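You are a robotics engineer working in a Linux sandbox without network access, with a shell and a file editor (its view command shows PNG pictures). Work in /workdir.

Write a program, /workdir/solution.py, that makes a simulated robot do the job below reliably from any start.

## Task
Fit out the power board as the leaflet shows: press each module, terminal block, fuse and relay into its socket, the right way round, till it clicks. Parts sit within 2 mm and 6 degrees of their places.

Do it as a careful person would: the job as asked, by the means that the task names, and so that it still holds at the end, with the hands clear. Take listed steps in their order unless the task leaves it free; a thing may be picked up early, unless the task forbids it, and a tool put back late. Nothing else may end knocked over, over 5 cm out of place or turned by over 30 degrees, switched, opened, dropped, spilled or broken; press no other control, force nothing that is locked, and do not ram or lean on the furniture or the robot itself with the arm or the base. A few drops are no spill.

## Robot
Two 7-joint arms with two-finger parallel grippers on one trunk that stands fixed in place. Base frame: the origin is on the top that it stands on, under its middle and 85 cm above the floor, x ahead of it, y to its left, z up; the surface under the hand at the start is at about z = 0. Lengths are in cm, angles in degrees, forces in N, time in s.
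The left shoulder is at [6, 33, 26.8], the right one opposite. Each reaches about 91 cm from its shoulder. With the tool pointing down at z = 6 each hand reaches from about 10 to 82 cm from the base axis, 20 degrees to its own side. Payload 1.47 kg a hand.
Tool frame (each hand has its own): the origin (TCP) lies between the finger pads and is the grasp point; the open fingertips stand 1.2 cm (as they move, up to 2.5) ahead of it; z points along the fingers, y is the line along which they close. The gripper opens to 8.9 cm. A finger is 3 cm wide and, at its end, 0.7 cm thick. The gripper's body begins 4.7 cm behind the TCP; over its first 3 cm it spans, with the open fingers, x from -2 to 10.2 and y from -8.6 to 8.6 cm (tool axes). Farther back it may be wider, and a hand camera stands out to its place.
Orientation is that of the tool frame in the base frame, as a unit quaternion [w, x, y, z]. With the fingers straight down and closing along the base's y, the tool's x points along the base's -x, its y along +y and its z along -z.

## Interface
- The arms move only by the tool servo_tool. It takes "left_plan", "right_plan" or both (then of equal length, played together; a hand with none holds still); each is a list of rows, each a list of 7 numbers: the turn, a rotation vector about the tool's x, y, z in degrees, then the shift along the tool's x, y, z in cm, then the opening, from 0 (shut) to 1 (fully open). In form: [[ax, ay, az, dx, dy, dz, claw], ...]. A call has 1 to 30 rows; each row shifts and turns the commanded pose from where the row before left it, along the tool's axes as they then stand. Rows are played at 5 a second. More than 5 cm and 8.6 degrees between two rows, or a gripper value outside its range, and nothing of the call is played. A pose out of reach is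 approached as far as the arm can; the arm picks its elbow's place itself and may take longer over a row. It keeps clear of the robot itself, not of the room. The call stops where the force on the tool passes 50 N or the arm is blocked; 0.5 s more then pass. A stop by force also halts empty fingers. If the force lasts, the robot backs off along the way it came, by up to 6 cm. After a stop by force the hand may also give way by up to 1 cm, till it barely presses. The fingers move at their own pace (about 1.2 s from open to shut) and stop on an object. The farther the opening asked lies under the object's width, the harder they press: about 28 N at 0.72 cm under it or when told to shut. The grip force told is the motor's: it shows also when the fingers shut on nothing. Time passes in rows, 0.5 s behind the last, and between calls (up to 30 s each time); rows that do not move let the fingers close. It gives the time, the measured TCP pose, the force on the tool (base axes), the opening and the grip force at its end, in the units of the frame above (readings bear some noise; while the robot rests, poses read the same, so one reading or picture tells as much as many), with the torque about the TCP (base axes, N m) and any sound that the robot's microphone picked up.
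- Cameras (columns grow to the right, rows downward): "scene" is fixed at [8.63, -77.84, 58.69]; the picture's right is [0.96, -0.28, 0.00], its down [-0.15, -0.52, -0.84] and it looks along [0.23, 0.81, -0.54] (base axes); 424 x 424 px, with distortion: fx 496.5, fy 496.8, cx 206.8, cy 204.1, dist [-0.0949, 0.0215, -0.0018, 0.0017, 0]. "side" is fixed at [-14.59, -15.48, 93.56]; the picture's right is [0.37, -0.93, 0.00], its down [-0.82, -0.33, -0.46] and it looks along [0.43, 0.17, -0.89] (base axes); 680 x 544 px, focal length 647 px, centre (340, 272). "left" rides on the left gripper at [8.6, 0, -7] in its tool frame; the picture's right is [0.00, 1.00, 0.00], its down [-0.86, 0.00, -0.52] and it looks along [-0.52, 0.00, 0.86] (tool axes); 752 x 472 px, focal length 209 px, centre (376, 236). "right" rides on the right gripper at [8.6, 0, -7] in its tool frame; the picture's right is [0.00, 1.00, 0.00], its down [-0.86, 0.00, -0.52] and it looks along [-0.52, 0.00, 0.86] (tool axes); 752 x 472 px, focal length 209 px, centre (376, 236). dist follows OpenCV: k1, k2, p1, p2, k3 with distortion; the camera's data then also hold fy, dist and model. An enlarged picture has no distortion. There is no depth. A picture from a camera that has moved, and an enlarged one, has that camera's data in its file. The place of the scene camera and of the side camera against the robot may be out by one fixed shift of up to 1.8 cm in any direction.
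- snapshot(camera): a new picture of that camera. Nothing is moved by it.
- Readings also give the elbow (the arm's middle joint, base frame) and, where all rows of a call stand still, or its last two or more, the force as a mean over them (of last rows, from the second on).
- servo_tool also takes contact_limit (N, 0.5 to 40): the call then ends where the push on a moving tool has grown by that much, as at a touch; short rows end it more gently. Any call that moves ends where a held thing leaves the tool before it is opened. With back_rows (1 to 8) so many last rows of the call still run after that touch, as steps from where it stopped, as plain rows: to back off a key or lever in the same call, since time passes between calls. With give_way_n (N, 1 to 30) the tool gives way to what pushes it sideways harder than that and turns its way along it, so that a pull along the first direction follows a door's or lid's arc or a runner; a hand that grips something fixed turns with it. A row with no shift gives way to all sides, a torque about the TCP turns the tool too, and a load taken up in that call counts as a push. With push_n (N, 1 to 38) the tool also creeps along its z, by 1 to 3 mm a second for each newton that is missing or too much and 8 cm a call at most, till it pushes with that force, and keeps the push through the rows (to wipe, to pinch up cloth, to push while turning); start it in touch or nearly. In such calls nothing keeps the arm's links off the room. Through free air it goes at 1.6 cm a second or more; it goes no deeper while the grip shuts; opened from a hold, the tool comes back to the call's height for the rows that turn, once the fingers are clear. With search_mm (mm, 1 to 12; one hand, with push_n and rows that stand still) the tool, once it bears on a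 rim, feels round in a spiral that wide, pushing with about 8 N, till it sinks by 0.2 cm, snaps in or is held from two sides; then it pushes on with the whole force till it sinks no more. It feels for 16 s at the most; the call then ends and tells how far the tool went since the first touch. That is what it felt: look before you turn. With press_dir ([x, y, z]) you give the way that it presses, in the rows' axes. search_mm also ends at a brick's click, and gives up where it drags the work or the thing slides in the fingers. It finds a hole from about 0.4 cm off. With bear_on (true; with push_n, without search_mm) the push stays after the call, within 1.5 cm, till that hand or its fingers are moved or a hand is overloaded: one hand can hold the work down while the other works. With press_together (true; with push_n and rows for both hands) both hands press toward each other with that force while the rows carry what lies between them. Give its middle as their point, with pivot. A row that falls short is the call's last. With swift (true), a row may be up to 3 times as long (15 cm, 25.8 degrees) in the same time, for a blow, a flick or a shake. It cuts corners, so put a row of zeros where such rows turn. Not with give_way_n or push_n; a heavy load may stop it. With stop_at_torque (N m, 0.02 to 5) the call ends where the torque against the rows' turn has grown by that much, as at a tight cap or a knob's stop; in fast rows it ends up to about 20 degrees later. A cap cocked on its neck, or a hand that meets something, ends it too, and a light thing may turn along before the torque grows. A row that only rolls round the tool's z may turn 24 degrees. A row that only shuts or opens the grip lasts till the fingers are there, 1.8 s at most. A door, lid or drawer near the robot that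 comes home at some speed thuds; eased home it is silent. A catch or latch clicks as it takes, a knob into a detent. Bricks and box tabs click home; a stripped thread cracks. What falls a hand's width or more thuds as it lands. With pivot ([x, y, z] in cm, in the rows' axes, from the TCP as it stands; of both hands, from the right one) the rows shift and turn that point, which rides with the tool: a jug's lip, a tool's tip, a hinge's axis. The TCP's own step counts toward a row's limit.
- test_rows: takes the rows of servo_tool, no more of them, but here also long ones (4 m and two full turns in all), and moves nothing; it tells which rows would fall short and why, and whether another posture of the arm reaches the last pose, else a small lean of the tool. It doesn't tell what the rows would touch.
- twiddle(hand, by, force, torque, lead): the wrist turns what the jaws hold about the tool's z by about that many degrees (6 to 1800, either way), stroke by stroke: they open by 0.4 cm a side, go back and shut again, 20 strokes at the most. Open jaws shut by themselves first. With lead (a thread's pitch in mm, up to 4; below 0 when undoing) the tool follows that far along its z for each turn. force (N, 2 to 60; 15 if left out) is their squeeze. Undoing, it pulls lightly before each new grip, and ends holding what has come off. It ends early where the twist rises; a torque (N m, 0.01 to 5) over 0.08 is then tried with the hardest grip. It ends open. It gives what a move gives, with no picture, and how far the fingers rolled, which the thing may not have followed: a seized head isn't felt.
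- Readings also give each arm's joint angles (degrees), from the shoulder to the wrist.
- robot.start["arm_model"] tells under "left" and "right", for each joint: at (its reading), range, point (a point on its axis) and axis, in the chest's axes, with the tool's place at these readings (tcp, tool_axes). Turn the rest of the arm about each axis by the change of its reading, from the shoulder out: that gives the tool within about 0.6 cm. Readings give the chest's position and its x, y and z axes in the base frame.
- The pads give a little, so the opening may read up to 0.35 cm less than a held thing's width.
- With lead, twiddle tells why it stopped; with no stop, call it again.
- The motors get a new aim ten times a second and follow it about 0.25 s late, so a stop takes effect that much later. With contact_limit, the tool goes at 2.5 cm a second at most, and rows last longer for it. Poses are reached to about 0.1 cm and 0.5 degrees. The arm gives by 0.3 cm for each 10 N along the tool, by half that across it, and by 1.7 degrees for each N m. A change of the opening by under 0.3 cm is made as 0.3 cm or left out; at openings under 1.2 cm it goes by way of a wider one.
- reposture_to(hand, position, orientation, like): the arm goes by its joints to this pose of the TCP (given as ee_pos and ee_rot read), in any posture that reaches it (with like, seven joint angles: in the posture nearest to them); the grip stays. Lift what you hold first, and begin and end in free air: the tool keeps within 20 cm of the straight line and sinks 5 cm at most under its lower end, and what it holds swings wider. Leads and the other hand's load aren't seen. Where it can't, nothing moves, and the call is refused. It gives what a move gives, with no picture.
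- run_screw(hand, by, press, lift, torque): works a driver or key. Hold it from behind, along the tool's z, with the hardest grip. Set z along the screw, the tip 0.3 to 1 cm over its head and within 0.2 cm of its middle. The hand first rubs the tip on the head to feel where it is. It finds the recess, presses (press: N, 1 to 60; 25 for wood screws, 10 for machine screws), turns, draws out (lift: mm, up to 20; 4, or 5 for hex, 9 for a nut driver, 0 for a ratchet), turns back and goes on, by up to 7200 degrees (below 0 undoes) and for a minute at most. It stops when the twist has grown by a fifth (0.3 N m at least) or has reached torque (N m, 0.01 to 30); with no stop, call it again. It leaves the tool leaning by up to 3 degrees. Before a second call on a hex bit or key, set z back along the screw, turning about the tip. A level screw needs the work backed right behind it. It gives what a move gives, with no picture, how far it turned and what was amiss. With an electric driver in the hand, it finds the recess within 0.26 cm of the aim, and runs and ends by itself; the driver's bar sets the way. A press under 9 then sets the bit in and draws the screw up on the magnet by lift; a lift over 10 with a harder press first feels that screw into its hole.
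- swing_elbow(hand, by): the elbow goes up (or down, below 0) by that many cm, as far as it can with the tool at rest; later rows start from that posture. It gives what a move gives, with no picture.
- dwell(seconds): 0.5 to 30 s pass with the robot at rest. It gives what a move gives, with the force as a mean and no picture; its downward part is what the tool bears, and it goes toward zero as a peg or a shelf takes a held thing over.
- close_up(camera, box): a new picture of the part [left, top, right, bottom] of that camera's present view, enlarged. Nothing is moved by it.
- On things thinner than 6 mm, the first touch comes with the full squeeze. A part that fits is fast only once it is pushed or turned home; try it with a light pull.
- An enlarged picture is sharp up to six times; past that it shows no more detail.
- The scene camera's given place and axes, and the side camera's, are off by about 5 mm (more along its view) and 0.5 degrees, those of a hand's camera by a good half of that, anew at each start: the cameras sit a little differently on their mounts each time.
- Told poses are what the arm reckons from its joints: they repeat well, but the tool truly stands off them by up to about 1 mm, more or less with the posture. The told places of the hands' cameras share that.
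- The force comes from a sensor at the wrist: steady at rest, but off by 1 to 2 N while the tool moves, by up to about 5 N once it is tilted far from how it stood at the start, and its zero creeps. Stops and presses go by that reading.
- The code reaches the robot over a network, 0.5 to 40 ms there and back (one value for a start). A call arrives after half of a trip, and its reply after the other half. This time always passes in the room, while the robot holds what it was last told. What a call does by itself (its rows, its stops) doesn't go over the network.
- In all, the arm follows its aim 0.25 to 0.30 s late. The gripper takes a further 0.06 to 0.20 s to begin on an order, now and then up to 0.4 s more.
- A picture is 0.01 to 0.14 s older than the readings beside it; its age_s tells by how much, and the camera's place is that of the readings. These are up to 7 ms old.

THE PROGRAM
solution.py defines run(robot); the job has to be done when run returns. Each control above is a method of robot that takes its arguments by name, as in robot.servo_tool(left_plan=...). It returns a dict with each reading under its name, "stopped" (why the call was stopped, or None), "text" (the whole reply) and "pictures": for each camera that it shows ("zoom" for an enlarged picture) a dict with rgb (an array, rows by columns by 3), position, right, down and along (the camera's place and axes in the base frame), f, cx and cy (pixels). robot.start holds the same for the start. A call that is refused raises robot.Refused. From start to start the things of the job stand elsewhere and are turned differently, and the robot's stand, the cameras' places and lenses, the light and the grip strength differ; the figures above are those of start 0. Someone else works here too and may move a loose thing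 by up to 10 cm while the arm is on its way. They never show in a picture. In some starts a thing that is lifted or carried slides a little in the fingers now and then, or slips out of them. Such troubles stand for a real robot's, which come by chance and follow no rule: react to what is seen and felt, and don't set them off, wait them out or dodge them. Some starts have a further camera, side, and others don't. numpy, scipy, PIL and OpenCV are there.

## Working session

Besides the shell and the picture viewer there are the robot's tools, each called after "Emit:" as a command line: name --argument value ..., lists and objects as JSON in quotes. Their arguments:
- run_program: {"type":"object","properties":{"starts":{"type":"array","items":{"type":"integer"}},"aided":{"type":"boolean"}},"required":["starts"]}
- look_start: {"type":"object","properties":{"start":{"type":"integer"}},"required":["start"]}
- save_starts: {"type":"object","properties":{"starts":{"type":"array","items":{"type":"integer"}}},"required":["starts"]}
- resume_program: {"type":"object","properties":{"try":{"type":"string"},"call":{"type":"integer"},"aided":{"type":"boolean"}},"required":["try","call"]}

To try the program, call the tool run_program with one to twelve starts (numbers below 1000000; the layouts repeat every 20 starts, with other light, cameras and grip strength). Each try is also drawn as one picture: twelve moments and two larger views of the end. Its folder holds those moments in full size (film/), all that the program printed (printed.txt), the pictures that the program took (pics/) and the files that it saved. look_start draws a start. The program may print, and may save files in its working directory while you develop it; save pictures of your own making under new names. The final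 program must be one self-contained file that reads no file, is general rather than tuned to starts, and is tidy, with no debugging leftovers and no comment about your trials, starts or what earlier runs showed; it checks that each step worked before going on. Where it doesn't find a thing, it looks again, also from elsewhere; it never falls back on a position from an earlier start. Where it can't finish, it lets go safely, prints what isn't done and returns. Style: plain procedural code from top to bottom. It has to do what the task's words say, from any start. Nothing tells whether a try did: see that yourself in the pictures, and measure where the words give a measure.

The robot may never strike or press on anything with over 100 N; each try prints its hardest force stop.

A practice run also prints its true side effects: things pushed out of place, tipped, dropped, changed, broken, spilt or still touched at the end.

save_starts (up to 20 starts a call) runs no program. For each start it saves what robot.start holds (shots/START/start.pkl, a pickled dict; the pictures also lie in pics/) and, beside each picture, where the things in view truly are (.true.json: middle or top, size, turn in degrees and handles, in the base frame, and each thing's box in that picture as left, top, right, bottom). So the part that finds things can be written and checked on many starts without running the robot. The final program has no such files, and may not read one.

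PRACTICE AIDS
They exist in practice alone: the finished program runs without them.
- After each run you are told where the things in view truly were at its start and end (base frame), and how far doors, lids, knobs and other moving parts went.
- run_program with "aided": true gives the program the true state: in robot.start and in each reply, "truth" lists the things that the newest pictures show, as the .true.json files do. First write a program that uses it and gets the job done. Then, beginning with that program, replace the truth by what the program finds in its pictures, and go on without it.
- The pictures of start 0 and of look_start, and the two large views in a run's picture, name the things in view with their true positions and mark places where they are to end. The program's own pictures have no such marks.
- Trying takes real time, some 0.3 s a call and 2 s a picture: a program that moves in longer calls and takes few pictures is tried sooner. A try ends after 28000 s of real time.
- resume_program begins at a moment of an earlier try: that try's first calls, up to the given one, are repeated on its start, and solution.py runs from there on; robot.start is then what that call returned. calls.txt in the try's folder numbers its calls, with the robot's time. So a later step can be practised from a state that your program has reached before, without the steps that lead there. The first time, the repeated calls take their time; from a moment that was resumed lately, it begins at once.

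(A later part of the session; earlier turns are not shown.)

```bash
cd /workdir && ls -la . src dev && wc -l src/*.py
```

```text
.:
total 140
drwxr-xr-x  9 agent agent  4096 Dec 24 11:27 .
drwxr-xr-x 22 root  root   4096 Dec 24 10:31 ..
drwxr-xr-x  2 agent agent  4096 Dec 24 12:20 __pycache__
drwxr-xr-x  2 agent agent  4096 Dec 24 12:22 dev
-rwxr-xr-x  1 agent agent   223 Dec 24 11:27 mk.sh
drwxr-xr-x  2 agent agent  4096 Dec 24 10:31 pics
drwxr-xr-x 21 agent agent  4096 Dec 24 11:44 runs
drwxr-xr-x 22 agent agent  4096 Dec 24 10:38 shots
-rw-r--r--  1 agent agent 90133 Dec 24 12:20 solution.py
drwxr-xr-x  2 agent agent  4096 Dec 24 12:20 src
drwxr-xr-x  3 agent agent  4096 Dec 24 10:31 start0
-rw-r--r--  1 agent agent   810 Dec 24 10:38 tr.py

dev:
total 156
drwxr-xr-x 2 agent agent 4096 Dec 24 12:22 .
drwxr-xr-x 9 agent agent 4096 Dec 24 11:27 ..
-rw-r--r-- 1 agent agent 2031 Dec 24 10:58 ba.py
-rw-r--r-- 1 agent agent 2769 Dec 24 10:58 ba2.py
-rw-r--r-- 1 agent agent 3027 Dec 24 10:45 base.py
-rw-r--r-- 1 agent agent  314 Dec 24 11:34 boards.py
-rw-r--r-- 1 agent agent 4518 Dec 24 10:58 cams005.pkl
-rw-r--r-- 1 agent agent 3355 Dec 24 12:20 devlog.py
-rw-r--r-- 1 agent agent 1263 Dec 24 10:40 e1.py
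-rw-r--r-- 1 agent agent  825 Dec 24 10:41 e2.py
-rw-r--r-- 1 agent agent 1103 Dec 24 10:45 e3.py
-rw-r--r-- 1 agent agent 2586 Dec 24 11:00 e4.py
-rw-r--r-- 1 agent agent 1998 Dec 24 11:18 fb.py
-rw-r--r-- 1 agent agent 4517 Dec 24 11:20 fp.py
-rw-r--r-- 1 agent agent 1227 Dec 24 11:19 he.py
-rw-r--r-- 1 agent agent 1180 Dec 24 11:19 he006.pkl
-rw-r--r-- 1 agent agent  406 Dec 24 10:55 lg.py
-rw-r--r-- 1 agent agent 3179 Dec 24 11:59 lib.py
-rw-r--r-- 1 agent agent  981 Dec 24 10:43 mont.py
-rw-r--r-- 1 agent agent  947 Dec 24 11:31 ov.py
-rw-r--r-- 1 agent agent 3224 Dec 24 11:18 pfit.py
-rw-r--r-- 1 agent agent  328 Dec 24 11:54 sheet.py
-rw-r--r-- 1 agent agent  484 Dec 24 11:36 t_board.py
-rw-r--r-- 1 agent agent 1141 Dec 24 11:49 t_cal.py
-rw-r--r-- 1 agent agent 1168 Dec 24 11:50 t_cal2.py
-rw-r--r-- 1 agent agent 1331 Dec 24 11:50 t_cal3.py
-rw-r--r-- 1 agent agent 1456 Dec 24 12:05 t_col.py
-rw-r--r-- 1 agent agent  387 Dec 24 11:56 t_fk.py
-rw-r--r-- 1 agent agent  552 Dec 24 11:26 t_ik.py
-rw-r--r-- 1 agent agent  537 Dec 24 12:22 t_p2.py
-rw-r--r-- 1 agent agent 1649 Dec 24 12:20 t_plan.py
-rw-r--r-- 1 agent agent 2111 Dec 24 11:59 t_pose.py
-rw-r--r-- 1 agent agent 1828 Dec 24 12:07 t_sv.py
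-rw-r--r-- 1 agent agent 2148 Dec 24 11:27 x1.py
-rw-r--r-- 1 agent agent 1641 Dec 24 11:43 x2.py
-rw-r--r-- 1 agent agent 3306 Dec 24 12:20 x3.py
-rw-r--r-- 1 agent agent 2980 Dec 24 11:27 xbase.py

src:
total 112
drwxr-xr-x 2 agent agent  4096 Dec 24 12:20 .
drwxr-xr-x 9 agent agent  4096 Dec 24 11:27 ..
-rw-r--r-- 1 agent agent  1290 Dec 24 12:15 a_head.py
-rw-r--r-- 1 agent agent  2552 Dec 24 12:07 b_models.py
-rw-r--r-- 1 agent agent  4117 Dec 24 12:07 b_models2.py
-rw-r--r-- 1 agent agent  7956 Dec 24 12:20 c_fit.py
-rw-r--r-- 1 agent agent  3436 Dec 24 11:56 d_arm.py
-rw-r--r-- 1 agent agent  7069 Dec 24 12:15 e_space.py
-rw-r--r-- 1 agent agent 10919 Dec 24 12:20 f_move.py
-rw-r--r-- 1 agent agent  6140 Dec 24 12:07 g_board.py
-rw-r--r-- 1 agent agent 14606 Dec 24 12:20 h_search.py
-rw-r--r-- 1 agent agent  7829 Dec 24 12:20 i_find.py
-rw-r--r-- 1 agent agent 10754 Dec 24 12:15 j_plan.py
-rw-r--r-- 1 agent agent  5334 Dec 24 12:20 k_handle.py
-rw-r--r-- 1 agent agent  1468 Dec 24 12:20 l_fit.py
   53 src/a_head.py
   49 src/b_models.py
   76 src/b_models2.py
  150 src/c_fit.py
   71 src/d_arm.py
  136 src/e_space.py
  228 src/f_move.py
  115 src/g_board.py
  243 src/h_search.py
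  148 src/i_find.py
  188 src/j_plan.py
  116 src/k_handle.py
   25 src/l_fit.py
 1598 total
```

```bash
cd /workdir && cat src/a_head.py src/b_models.py src/b_models2.py
```

```text
"""Fits out the power board in the leaflet's order: modules, terminal blocks, fuses, relays.

Lengths are in cm and angles in degrees. A pose is a 4 x 4 matrix.
"""
import functools
import itertools
from types import SimpleNamespace as Record

import cv2
import numpy as np
from scipy.ndimage import minimum_filter1d
from scipy.optimize import least_squares
from scipy.spatial import ConvexHull
from scipy.spatial.transform import Rotation


# ---------------------------------------------------------------- poses

def pose(rot=np.eye(3), pos=(0, 0, 0)):
    T = np.eye(4)
    T[:3, :3], T[:3, 3] = rot, pos
    return T


def shift(x=0.0, y=0.0, z=0.0):
    return pose(pos=(x, y, z))


def turn(x=0.0, y=0.0, z=0.0):
    return pose(Rotation.from_rotvec([x, y, z], degrees=True).as_matrix())


def inverse(T):
    return pose(T[:3, :3].T, -T[:3, :3].T @ T[:3, 3])


def carry(T, points):
    return np.asarray(points, float) @ T[:3, :3].T + T[:3, 3]


def turn_vector(rot):
    return Rotation.from_matrix(rot).as_rotvec(degrees=True)


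def unit(v):
    return v / (np.linalg.norm(v, axis=-1, keepdims=True) + 1e-12)


def apart(A, B):
    """Distance and angle between two poses."""
    return np.linalg.norm(A[:3, 3] - B[:3, 3]), np.linalg.norm(turn_vector(A[:3, :3].T @ B[:3, :3]))


# ---------------------------------------------------------------- what the kit looks like

PAINTS = {"bench": (120, 120, 120), "black": (30, 30, 30), "hole": (5, 5, 5), "white": (220, 220, 220), "metal": (150, 150, 150),
          "print": (90, 90, 90), "gold": (124, 86, 30), "yellow": (170, 115, 12), "red": (175, 22, 14), "blue": (28, 55, 126),
          "purple": (60, 36, 84), "green": (45, 130, 50), "pcb green": (18, 75, 35)}
PAINT_INDEX = {name: k for k, name in enumerate(PAINTS)}


def edge_colour(inner, outer):
    """The direction in colour space along which an edge between two paints is looked for."""
    change = np.subtract(PAINTS[inner], PAINTS[outer], dtype=float)
    brightness = 0.3
    if "print" in (inner, outer) or (outer == "bench" and inner not in ("black", "white", "hole", "metal")):
        brightness = 0.0
    return unit(change - (1 - brightness) * change.mean())


EDGE_COLOUR = np.array([[edge_colour(inner, outer) for outer in PAINTS] for inner in PAINTS])


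def block(xs, ys, zs, paint, bevel=0.0, edges=True):
    """A box; a single number stands for a span to both sides of zero."""
    spans = [sorted(span) if np.ndim(span) else (-span, span) for span in (xs, ys, zs)]
    return Record(low=[s[0] for s in spans], high=[s[1] for s in spans], paint=paint, bevel=bevel, edges=edges)


def about(middle, half):
    return middle - half, middle + half


def build_model(blocks, spacing=0.12):
    """The boxes as arrays, with points spread along their edges."""
    model = Record(low=np.array([b.low for b in blocks], float), high=np.array([b.high for b in blocks], float),
                   paint=np.array([PAINT_INDEX[b.paint] for b in blocks]), bevel=np.array([b.bevel for b in blocks]))
    rows = []
    for k, b in enumerate(blocks):
        size = model.high[k] - model.low[k]
        for axis, side1, side2 in itertools.product(range(3), (0, 1), (0, 1)):
            count = int((size[axis] - 2 * b.bevel) / spacing) if b.edges else 0
            face1, face2 = np.eye(3)[(axis + 1) % 3], np.eye(3)[(axis + 2) % 3]
            for n in range(count):
                along = (b.bevel + (n + 0.5) / count * (size[axis] - 2 * b.bevel)) * np.eye(3)[axis]
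                point = model.low[k] + along + size * (side1 * face1 + side2 * face2)
                rows.append([*point, *face1 * (2 * side1 - 1), *face2 * (2 * side2 - 1), k])
    rows = np.array(rows).reshape(-1, 10)
    model.edge = Record(point=rows[:, :3], face1=rows[:, 3:6], face2=rows[:, 6:9], box=rows[:, 9].astype(int))
    return model


# The board's frame: origin in the middle of its top face, x toward the relays, y toward the red fuse.
# A part's frame: origin in the middle of the face that comes to rest on its socket, axes as the board's once fitted.
RELAY_SEATS = [(3.4, 6.6, 1.3), (3.4, 1.6, 1.3)]
FUSE_SEATS = {"red": (-0.8, 7.0, 0.9), "blue": (-0.8, 3.8, 0.9), "yellow": (-0.8, 0.6, 0.9)}
TERMINAL_SEATS = {2: (-4.4, 5.6, 0.8), 4: (-4.4, -1.2, 0.8)}
DRIVER_SEAT, CONTROLLER_SEAT = (3.2, -3.0, 0.85), (1.4, -7.2, 0.85)


def board_blocks():
    blocks = [block(5.89, 9.19, (-0.16, 0), "pcb green"), block(about(-0.6, 0.3), about(-3.4, 0.39), (0, 0.12), "black")]
    for x, y, top in RELAY_SEATS:
        blocks += [block(about(x, 1.49), about(y, 1.49), (0, top), "black"),
                   block((x - 1.458, x - 1.268), about(y, 1.31), (top, top + 0.003), "white"),
                   block((x - 1.5, x - 1.49), about(y, 1.31), (0.76, 1.19), "white")]
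    for colour, (x, y, top) in FUSE_SEATS.items():
        blocks += [block(about(x, 0.445), about(y, 1.09), (0, top - 0.01), "black"),
                   block((x - 1.157, x - 0.543), about(y, 1.105), (0, 0.004), colour)]
    for poles, (x, y, top) in TERMINAL_SEATS.items():
        blocks += [block(about(x, 0.57), about(y, 0.254 * poles + 0.17), (0, top), "green"),
                   block(about(x, 0.373), about(y, 0.254 * poles - 0.026), (top, top + 0.003), "hole")]
    for (x, y, top), length, row in ((DRIVER_SEAT, 1.1, 0.635), (CONTROLLER_SEAT, 1.99, 0.762)):
        blocks += [block(about(x, length), about(y + row, 0.21), (0, top), "yellow"),
                   block(about(x, length), about(y - row, 0.21), (0, top), "black")]
    return blocks


def pin_rows(count, row):
    blocks = []
    for y, paint in ((row, "yellow"), (-row, "black")):
        blocks.append(block(0.127 * count, about(y, 0.125), (0, 0.25), paint))
        blocks += [block(about(0.254 * (k - (count - 1) / 2), 0.032), about(y, 0.032), (-0.6, 0), "gold") for k in range(count)]
    return blocks


def controller_blocks():
    return [block(2.07, 0.905, (0.25, 0.41), "blue"), block(1.91, (0.625, 0.906), (0.41, 0.414), "yellow"),
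            block((1.265, 2.15), 0.38, (0.41, 0.79), "metal", 0.05),
            block(about(-0.3, 0.36), 0.36, (0.41, 0.525), "black")] + pin_rows(15, 0.762)


def driver_blocks():
    return [block(1.185, 0.785, (0.25, 0.41), "purple"), block(1.025, (0.5, 0.786), (0.41, 0.414), "yellow"),
            block(0.455, 0.45, (0.41, 1.4), "metal"),
            block(about(-0.85, 0.14), 0.14, (0.41, 0.53), "metal", edges=False)] + pin_rows(8, 0.635)


def terminal_blocks(poles):
    half = 0.254 * poles
    blocks = [block(0.75, half + 0.06, (0, 1.2), "green", 0.05), block(0.355, half - 0.045, (-0.69, 0), "green"),
              block(0.275, half - 0.125, (-0.8, -0.69), "green")]
    for y in 0.508 * np.arange(poles) + 0.254 - half:
        blocks += [block((-0.753, -0.75), about(y, 0.17), (0.3, 0.8), "black"),
                   block(about(-0.3, 0.17), about(y, 0.17), (1.2, 1.21), "metal", edges=False),
                   block(about(-0.3, 0.035), about(y, 0.16), (1.21, 1.215), "black")]
    return blocks


def fuse_blocks(colour):
    blocks = [block(0.2, 0.915, (0, 1.04), colour, 0.03), block(0.253, 0.948, (1.04, 1.235), colour, 0.03),
              block(0.16, 0.28, (1.235, 1.238), "print", edges=False)]
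    for side in (1, -1):
        blocks += [block(0.04, (side * 0.2, side * 0.73), (-0.65, 0), "metal"),
                   block(0.08, about(side * 0.68, 0.09), (1.235, 1.238), "metal")]
    return blocks


def relay_blocks():
    return [block(1.39, 1.39, (0, 2.49), "black", 0.1), block((-1.27, -0.79), 1.215, (2.49, 2.493), "white"),
            block((-1.393, -1.39), 1.215, (0.19, 0.67), "white"), block((-0.35, 0.65), 1.05, (2.49, 2.492), "print", edges=False),
            block(about(0.85, 0.04), 0.325, (-1.1, 0), "gold"), block(about(-0.9, 0.325), 0.04, (-1.1, 0), "gold"),
            block(0.325, about(0.9, 0.04), (-1.1, 0), "gold"), block(0.325, about(-0.9, 0.04), (-1.1, 0), "gold")]


BOARD = build_model(board_blocks(), 0.2)
```

```bash
cd /workdir && cat src/c_fit.py src/d_arm.py src/e_space.py
```

```text
# ---------------------------------------------------------------- fitting a model's edges to pictures

def project(view, points):
    """Pixel positions and depths of points given in the base frame."""
    q = (points - view.eye[:3, 3]) @ view.eye[:3, :3]
    depth = np.maximum(q[..., 2], 1e-3)
    return view.centre + view.f * q[..., :2] / depth[..., None], depth


def rays(view, pixels):
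    flat = (np.asarray(pixels, float) - view.centre) / view.f
    return np.concatenate([flat, np.ones(flat.shape[:-1] + (1,))], -1) @ view.eye[:3, :3].T


def sample(image, pixels):
    grid = np.asarray(pixels, np.float32)
    return cv2.remap(image, grid[..., 0], grid[..., 1], cv2.INTER_LINEAR, borderMode=cv2.BORDER_REPLICATE)


def first_hit(model, origins, directions):
    """For each ray the first box that it meets (-1 for none) and how far along the ray that is."""
    slope = (1 / np.where(abs(directions) < 1e-9, 1e-9, directions)).astype(np.float32)
    origins = np.broadcast_to(origins, directions.shape).astype(np.float32)
    near, far = np.float32(0), np.float32(1e9)
    for axis in range(3):
        a = (model.low[:, axis].astype(np.float32) - origins[:, axis, None]) * slope[:, axis, None]
        b = (model.high[:, axis].astype(np.float32) - origins[:, axis, None]) * slope[:, axis, None]
        near, far = np.maximum(near, np.minimum(a, b)), np.minimum(far, np.maximum(a, b))
    near = np.where(near <= far, near, np.inf)
    reach = near.min(1)
    return np.where(np.isfinite(reach), near.argmin(1), -1), reach


def hidden(view, points):
    """Which points lie outside the picture, or behind something known to stand in its way."""
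    pixels, depth = project(view, points)
    height, width = view.image.shape[:2]
    out = (depth < 1) | (pixels < 3).any(-1) | (pixels[..., 0] > width - 4) | (pixels[..., 1] > height - 4)
    for model, T in view.blockers:
        eye = carry(inverse(T), view.eye[:3, 3])
        out |= first_hit(model, eye, carry(inverse(T), points) - eye)[1] < 0.998
    return out


def silhouette(model, eye):
    """The points on the model's edges where, seen from eye, one paint borders on another."""
    edge = model.edge
    sight = eye - edge.point
    index = np.nonzero(((sight * edge.face1).sum(1) > 0) != ((sight * edge.face2).sum(1) > 0))[0]
    point, corner, box = edge.point[index], edge.face1[index] + edge.face2[index], edge.box[index]
    along = np.cross(edge.face1[index], edge.face2[index])
    outward = unit(np.cross(along, sight[index]))
    outward *= np.sign((outward * corner).sum(1))[:, None]
    inside, _ = first_hit(model, eye, point - 0.008 * outward - eye)
    outside, _ = first_hit(model, eye, point + 0.02 * outward - eye)
    inner, outer = model.paint[box], np.where(outside < 0, PAINT_INDEX["bench"], model.paint[outside])
    keep = (inside == box) & EDGE_COLOUR[inner, outer].any(1)
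    point = point + model.bevel[box, None] * (outward - corner)
    return point[keep], along[keep], outward[keep], inner[keep], outer[keep]


def outline(model, T, view):
    """The model's edge points in a view, and the change of colour to expect across each."""
    found = silhouette(model, carry(inverse(T), view.eye[:3, 3]))
    shown = ~hidden(view, carry(T, found[0]))
    point, along, outward, inner, outer = (values[shown] for values in found)
    pixel = project(view, carry(T, point))[0]
    normal = unit(project(view, carry(T, point + 0.01 * along))[0] - pixel)[:, ::-1] * [1, -1]
    normal *= np.sign((normal * (project(view, carry(T, point + 0.01 * outward))[0] - pixel)).sum(1))[:, None]
    either_way = (inner == PAINT_INDEX["metal"]) & (outer == PAINT_INDEX["bench"])
    return Record(point=point, pixel=pixel, normal=normal, change=EDGE_COLOUR[inner, outer], either_way=either_way)


def edge_profiles(view, line, reach):
    """How strongly the picture shows the expected change at each whole step across the edge points."""
    steps = np.arange(-reach - 1, reach + 2)
    across = line.pixel[:, None] + steps[None, :, None] * line.normal[:, None]
    along = (line.normal[:, ::-1] * [1, -1])[:, None] * 1.5
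    colours = sum(sample(view.image, across + k * along) for k in (-1, 0, 1)) / 3
    level = colours.mean(2)
    level = 0.5 * level.mean(1, keepdims=True) + 0.25 * (level[:, :-2] + level[:, 2:]) + 12
    profile = ((colours[:, :-2] - colours[:, 2:]) * line.change[:, None]).sum(2) / level
    return np.where(line.either_way[:, None], 0.7 * abs(profile), profile)


def nearest_peaks(profile, expected, window):
    """The offset and strength of the best edge near the expected offset in each profile."""
    reach = profile.shape[1] // 2
    steps = np.arange(1 - reach, reach)
    middle = profile[:, 1:-1]
    peak = (middle >= profile[:, :-2]) & (middle > profile[:, 2:]) & (middle > 0)
    merit = np.sqrt(np.where(peak, middle, 0)) * np.exp(-0.5 * ((steps - expected[:, None]) / window) ** 2)
    rows, best = np.arange(len(profile)), merit.argmax(1)
    a, b, c = profile[rows, best], profile[rows, best + 1], profile[rows, best + 2]
    offset = steps[best] + np.clip(0.5 * (a - c) / np.minimum(a - 2 * b + c, -1e-6), -0.5, 0.5)
    return offset, np.where(merit[rows, best] > 1e-4, np.clip(b / 0.16 - 0.2, 0, 1), 0)


def fit_edges(terms, start, spread, windows=(0.12, 0.06, 0.03, 0.015), prior=None):
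    """Finds the numbers x that lay model edges on picture edges.

    Each term is (model, view, placing), where placing(x) is the model's pose as that view has it. spread says
    how far each number may stray from prior. Returns x and the share of the edges that the pictures confirm.
    """
    x, spread = np.array(start, float), np.asarray(spread, float)
    prior = x.copy() if prior is None else prior
    support = 0.0
    for window in windows:
        found = []
        for model, view, placing in terms:
            T = placing(x)
            line = outline(model, T, view)
            if len(line.point) < 4:
                continue
            scale = view.f / project(view, T[None, :3, 3])[1][0]
            width = max(window * scale, 0.9)
            slopes = np.zeros((len(line.point), len(x)))
            for k in np.nonzero(spread)[0]:
                moved = placing(x + 1e-3 * (np.arange(len(x)) == k))
                if abs(moved - T).max() > 0:
                    slopes[:, k] = ((project(view, carry(moved, line.point))[0] - line.pixel) * line.normal).sum(1) / 1e-3
            found.append((edge_profiles(view, line, int(2.5 * width) + 2), slopes, width, max(0.025 * scale, 1.2)))
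        if not found:
            return x, 0.0
        step = np.zeros(len(x))
        for narrowing in (1.0, 0.8, 0.6, 0.5):
            normal_matrix = np.diag(1 / np.maximum(spread, 1e-6) ** 2)
            pull, agreement = normal_matrix @ (prior - x), []
            for profile, slopes, width, tolerance in found:
                offset, strength = nearest_peaks(profile, slopes @ step, width * narrowing)
                miss = offset - slopes @ step
                weight = 0.5 * strength / (1 + (miss / (width * narrowing)) ** 2) ** 2 / width
                normal_matrix += slopes.T @ (slopes * weight[:, None])
                pull += slopes.T @ (weight * offset)
                agreement.append(strength * np.exp(-0.5 * (miss / tolerance) ** 2))
            step = np.linalg.solve(normal_matrix, pull)
        x += step
        support = np.concatenate(agreement).mean()
    return x, support


def nudged(T, x, frame):
    """T shifted by x[:3] along the axes of frame and turned by x[3:] about them."""
    return frame @ shift(*x[:3]) @ turn(*x[3:]) @ inverse(frame) @ T


def fit_pose(model, T, views, spread, windows=(0.12, 0.08, 0.05, 0.03, 0.015), frame=None, prior=None):
    frame = shift(*T[:3, 3]) if frame is None else frame
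    x, support = fit_edges([(model, view, lambda x: nudged(T, x, frame)) for view in views], np.zeros(6), spread, windows, prior)
    return nudged(T, x, frame), support


# ---------------------------------------------------------------- the arms' geometry

DOWN = turn(y=180)
UPPER_ARM, FOREARM, WRIST_TO_TOOL = np.array([5.25, 0, 29.3]), np.array([-7.75, 0, 34.25]), np.array([-7.6, 0, 24.67])
JOINT_LOW = np.array([-175, -116, -175, -3, -175, -95, -175.0])
JOINT_HIGH = np.array([175, 118, 175, 181, 175, 178, 175.0])


def about_y(angles):
    c, s, o = np.cos(np.radians(angles)), np.sin(np.radians(angles)), np.zeros(np.shape(angles))
    return np.stack([c, o, s, o, o + 1, o, -s, o, c], -1).reshape(np.shape(angles) + (3, 3))


def about_z(angles):
    c, s, o = np.cos(np.radians(angles)), np.sin(np.radians(angles)), np.zeros(np.shape(angles))
    return np.stack([c, -s, o, s, c, o, o, o, o + 1], -1).reshape(np.shape(angles) + (3, 3))


def arctan(y, x):
    return np.degrees(np.arctan2(y, x))


def link_frames(arm, postures):
    """Axes and origins of the seven links for each posture; the last pair is the tool's."""
    q = np.atleast_2d(postures) * arm.signs
    axes = [about_z(q[:, 0])]
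    for k in range(1, 7):
        axes.append(axes[-1] @ (about_y if k % 2 else about_z)(q[:, k]))
    axes[6] = axes[6] * [-1, -1, 1]
    shoulder = np.broadcast_to(arm.shoulder, (len(q), 3))
    elbow = shoulder + axes[2] @ UPPER_ARM
    wrist = elbow + axes[3] @ FOREARM
    return axes, [shoulder, shoulder, elbow, elbow, wrist, wrist, wrist + axes[5] @ WRIST_TO_TOOL]


def tool_at(arm, posture):
    axes, origins = link_frames(arm, posture)
    return pose(axes[6][0], origins[6][0])


def true_tool(arm, told, joints, zero):
    """Where the tool stands if each joint is off its reading by zero."""
    return tool_at(arm, joints + zero) @ inverse(tool_at(arm, joints)) @ told


def postures_for(arm, T, last_joint=np.arange(-172, 173, 4.0)):
    """All postures that put the tool at T, solved in closed form for each setting of the last joint."""
    hand_axes = (T[:3, :3] * [-1, -1, 1]) @ about_z(-last_joint)
    wrist = T[:3, 3] - arm.shoulder - hand_axes @ WRIST_TO_TOOL
    upper, fore = np.linalg.norm(UPPER_ARM), np.linalg.norm(FOREARM)
    bend = ((wrist ** 2).sum(1) - upper ** 2 - fore ** 2) / (2 * upper * fore)
    elbow = np.degrees(np.arccos(np.clip(bend, -1, 1))) + arctan(*UPPER_ARM[::2]) - arctan(*FOREARM[::2])
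    lean = arctan(*(UPPER_ARM + about_y(elbow) @ FOREARM).T[::2])
    line, hinge = unit(wrist), hand_axes[:, :, 1]
    along = (line * hinge).sum(1)
    swivel = -along / (np.tan(np.radians(elbow - lean)) * np.sqrt(1 - along ** 2) + 1e-9)
    across = unit(hinge - along[:, None] * line)
    possible = (abs(bend) < 0.97) & (abs(swivel) < 1)
    found = []
    for way in (1, -1):
        side = swivel[:, None] * across + way * np.sqrt(np.maximum(1 - swivel ** 2, 0))[:, None] * np.cross(line, across)
        A = np.stack([side, np.cross(line, side), line], -1) @ about_y(-lean)
        B = (A @ about_y(elbow)).transpose(0, 2, 1) @ hand_axes
        for sign in (1, -1):
            found.append(np.stack([arctan(sign * A[:, 1, 2], sign * A[:, 0, 2]), sign * arctan(np.hypot(A[:, 0, 2], A[:, 1, 2]), A[:, 2, 2]),
                                   arctan(sign * A[:, 2, 1], -sign * A[:, 2, 0]), elbow, arctan(-B[:, 0, 1], B[:, 1, 1]),
                                   arctan(-B[:, 2, 0], B[:, 2, 2]), last_joint], 1)[possible])
    found = np.concatenate(found) * arm.signs
    return found[((found > JOINT_LOW + 4) & (found < JOINT_HIGH - 4)).all(1)]


# ---------------------------------------------------------------- what must not be bumped

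TABLE, MAT_TOP, FOAM_TOP = -2.08, -1.18, -0.18
WIDEST = 8.89
LOOSE_PARTS_HEIGHT = 4.8


def solids_of(blocks, T=np.eye(4)):
    """Rounded boxes, one in a row: axes, middle, half sizes of the core, and the radius around the core."""
    return placed(T, np.array([[*np.eye(3).ravel(), *np.add(b.high, b.low) / 2,
                                *np.maximum(np.subtract(b.high, b.low) / 2 - b.bevel, 0), b.bevel] for b in blocks]))


def placed(T, solids):
    axes = T[:3, :3] @ solids[:, :9].reshape(-1, 3, 3)
    return np.c_[axes.reshape(-1, 9), carry(T, solids[:, 9:12]), solids[:, 12:]]


def balls_of(blocks, spacing):
    """Balls (x, y, z, radius) spread over the surfaces of rounded boxes."""
    balls = []
    for row in solids_of(blocks):
        counts = np.ceil(2 * row[12:15] / spacing).astype(int) + 1
        grid = np.array(list(itertools.product(*(np.linspace(-1, 1, n) for n in counts))))
        grid = grid[abs(grid).max(1) == 1]
        balls.append(np.c_[row[9:12] + grid * row[12:15], np.full(len(grid), row[15])])
    return np.concatenate(balls)


def moved(T, balls):
    return np.c_[carry(T, balls[:, :3]), balls[:, 3]]


def gaps(balls, solids, within=4.0):
    """How far each ball is from the nearest solid, as long as that is less than within."""
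    def distances(points, some):
        axes = some[:, :9].reshape(-1, 3, 3)
        local = (points @ axes.transpose(1, 0, 2).reshape(3, -1)).reshape(len(points), -1, 3)
        out = abs(local - np.einsum("nj,njk->nk", some[:, 9:12], axes)) - some[:, 12:15]
        x, y, z = np.maximum(out, 0).transpose(2, 0, 1)
        return np.sqrt(x * x + y * y + z * z) + np.minimum(np.maximum(np.maximum(out[..., 0], out[..., 1]), out[..., 2]), 0) - some[:, 15]

    flat = balls.reshape(-1, 4)
    middle = (flat[:, :3].min(0) + flat[:, :3].max(0)) / 2
    spread = (np.linalg.norm(flat[:, :3] - middle, axis=1) + flat[:, 3]).max()
    near = solids[distances(middle[None], solids)[0] < spread + within]
    if not len(near):
        return np.full(balls.shape[:-1], within)
    return np.minimum(distances(flat[:, :3], near).min(1) - flat[:, 3], within).reshape(balls.shape[:-1])


def fingertip(opening):
    """How far the fingertips stand ahead of the tool's origin."""
    return np.sqrt(5.5 ** 2 - (opening / 2 - 0.9) ** 2) - 2.97


def finger_blocks(opening):
    tip, blocks = fingertip(opening), []
    for side in (1, -1):
        inner = side * opening / 2
        blocks += [block(1.6, (inner, inner + side * 0.72), (tip - 4.3, tip), "black"),
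                   block(0.9, (inner + side * 0.5, inner + side * 1.4), (tip - 4.3, tip - 0.65), "black")]
    return blocks


def palm_blocks(opening):
    tip = fingertip(opening)
    blocks = [block(2.7, 5.2, (-8, -4.4), "white", 1.0), block(3.6, 5.3, (-15, -7), "white", 1.5), block((-5.3, -3), 1.8, (-15, -8.3), "black")]
    for side in (1, -1):
        inner = side * opening / 2
        blocks += [block(1.55, (inner, inner + side * 2.2), (tip - 7.2, tip - 3.7), "black", 0.4),
                   block(1.2, (inner + side, inner + side * 4.9), (-8, tip - 5.3), "black", 0.6)]
    return blocks


CAMERA_BLOCKS = [block((6.3, 10.2), 2.3, (-10.7, -6.7), "black", 0.5), block((3, 7.5), 1.0, (-13.5, -9), "black", 1.0)]
LINK_BALLS = np.array([  # link, place in its frame, radius
    (0, 0, 0, -22, 5), (0, 0, 0, -16, 5), (0, 0, 0, -10, 5), (0, 0, 0, -5, 5.5), (0, 0, 0, 0, 6), (1, 0, 6.5, 0, 6), (1, 0, 5, 8, 5.5),
    (1, 0, 1, 15, 5), (2, -4, 0, -9, 5), (2, 0, 3, 0, 5.5), (3, 0, -4, 0, 5.5), (3, -4, -3, 6, 5), (3, -7.75, 0, 12, 4.5),
    (3, -7.75, 0, 19, 4.5), (4, 0, -3, -9, 4.5), (4, 0, -6, -4, 4.3), (4, 0, -6, 0, 4.3), (5, 0, 1.5, 0, 4.3), (5, -4, 0, 0, 4.5),
    (5, -7.6, 0, 1, 4.5), (5, -7.6, 0, 6, 4.3), (6, 0, 2, -11.5, 4), (6, 0, -2, -11.5, 4), (6, 0, 2.7, -6.5, 3), (6, 0, -2.7, -6.5, 3),
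    (6, 8.3, 0, -8.7, 3), (6, -4, 0, -11, 2.5), (6, 0, 0, -0.5, 2.8)])
LINKS = LINK_BALLS[:, 0].astype(int)
MAY_MEET = (LINKS[:, None] - LINKS[None, :] >= 3) & ((LINKS[None, :] < 2) | (LINKS[:, None] == 6))


@functools.lru_cache(maxsize=None)
def hand_shape(opening):
    fingers, rest = finger_blocks(opening), palm_blocks(opening) + CAMERA_BLOCKS
    return Record(solids=solids_of(fingers + rest), body=balls_of(rest, 1.6), coarse=balls_of(fingers + rest, 4.4), tips=balls_of(fingers, 0.55),
                  model=build_model(fingers + palm_blocks(opening), 99))


def arm_balls(arm, postures):
    axes, origins = link_frames(arm, postures)
    centres = np.stack([origins[int(row[0])] + axes[int(row[0])] @ row[1:4] for row in LINK_BALLS], 1)
    return np.concatenate([centres, np.broadcast_to(LINK_BALLS[:, 4:], centres.shape[:2] + (1,))], -1)


def arm_solids(arm, posture, opening):
    balls = arm_balls(arm, posture)[0][LINKS < 6]
    links = np.c_[np.tile(np.eye(3).ravel(), (len(balls), 1)), balls[:, :3], np.zeros((len(balls), 3)), balls[:, 3]]
    return np.concatenate([links, placed(tool_at(arm, posture), hand_shape(round(opening, 1)).solids)])


def arm_gaps(arm, postures, solids):
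    """For each posture how far the arm stays from the solids and from itself."""
    balls = arm_balls(arm, postures)
    a, b = np.nonzero(MAY_MEET)
    own = np.linalg.norm(balls[:, a, :3] - balls[:, b, :3], axis=-1) - balls[:, a, 3] - balls[:, b, 3]
    return np.minimum(gaps(balls[:, (LINKS > 0) & (LINKS < 6)], solids).min(1), own.min(1))


def stand_solids(arms):
    """The post between the arms, and the flanges under them."""
    blocks = [block(4.7, 4.7, (-5, 14.7), None, 4.7), block((-10, 8), 3.2, (10, 13.5), None)]
    post = solids_of([block(2.4, 2.4, (-3, 80), None, 2.4)], shift(z=12) @ turn(y=-12))
    flanges = [solids_of([block(6.1, 2.6, (0, 1.2), None)], shift(*arm.shoulder[:2]) @ turn(z=angle))
               for arm in arms for angle in range(0, 180, 45)]
    columns = [solids_of([block(4.7, 4.7, (-5, 19), None, 4.7)], shift(*arm.shoulder[:2])) for arm in arms]
    return np.concatenate([solids_of(blocks), post] + flanges + columns)


def bench_solids(board):
    """The table and all that is set up around the board: mat, fuse foam, brackets, leaflet, drawers and bench tools."""
    blocks = [block(150, 150, (TABLE - 9, TABLE), None), block(9.1, 25, (TABLE - 9, MAT_TOP), None),
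              block(about(-4.8, 0.8), about(17.8, 6.3), (TABLE, FOAM_TOP), None), block(6.0, 9.3, (TABLE, 0), None),
              block((-5.0, -3.6), (-7.4, -5.0), (0, 1.2), None),
              block((-7, 4.5), (36, 51), (TABLE, 5), None), block((-15, 50), (51, 100), (TABLE, 12), None),
              block((31, 70), 100, (TABLE, 50), None)]
    blocks += [block((x * 4.8, x * 6.5), (y * 8.1, y * 9.8), (TABLE, 0.4), None) for x in (1, -1) for y in (1, -1)]
    blocks += [b for b in board_blocks() if b.high[2] - b.low[2] > 0.5]
    leaflet = solids_of([block((0, 15), (-21.5, 23.5), (0, 30.2), None)], board @ shift(10.3, 0, TABLE) @ turn(y=26))
    return np.concatenate([solids_of(blocks, board), leaflet])
```

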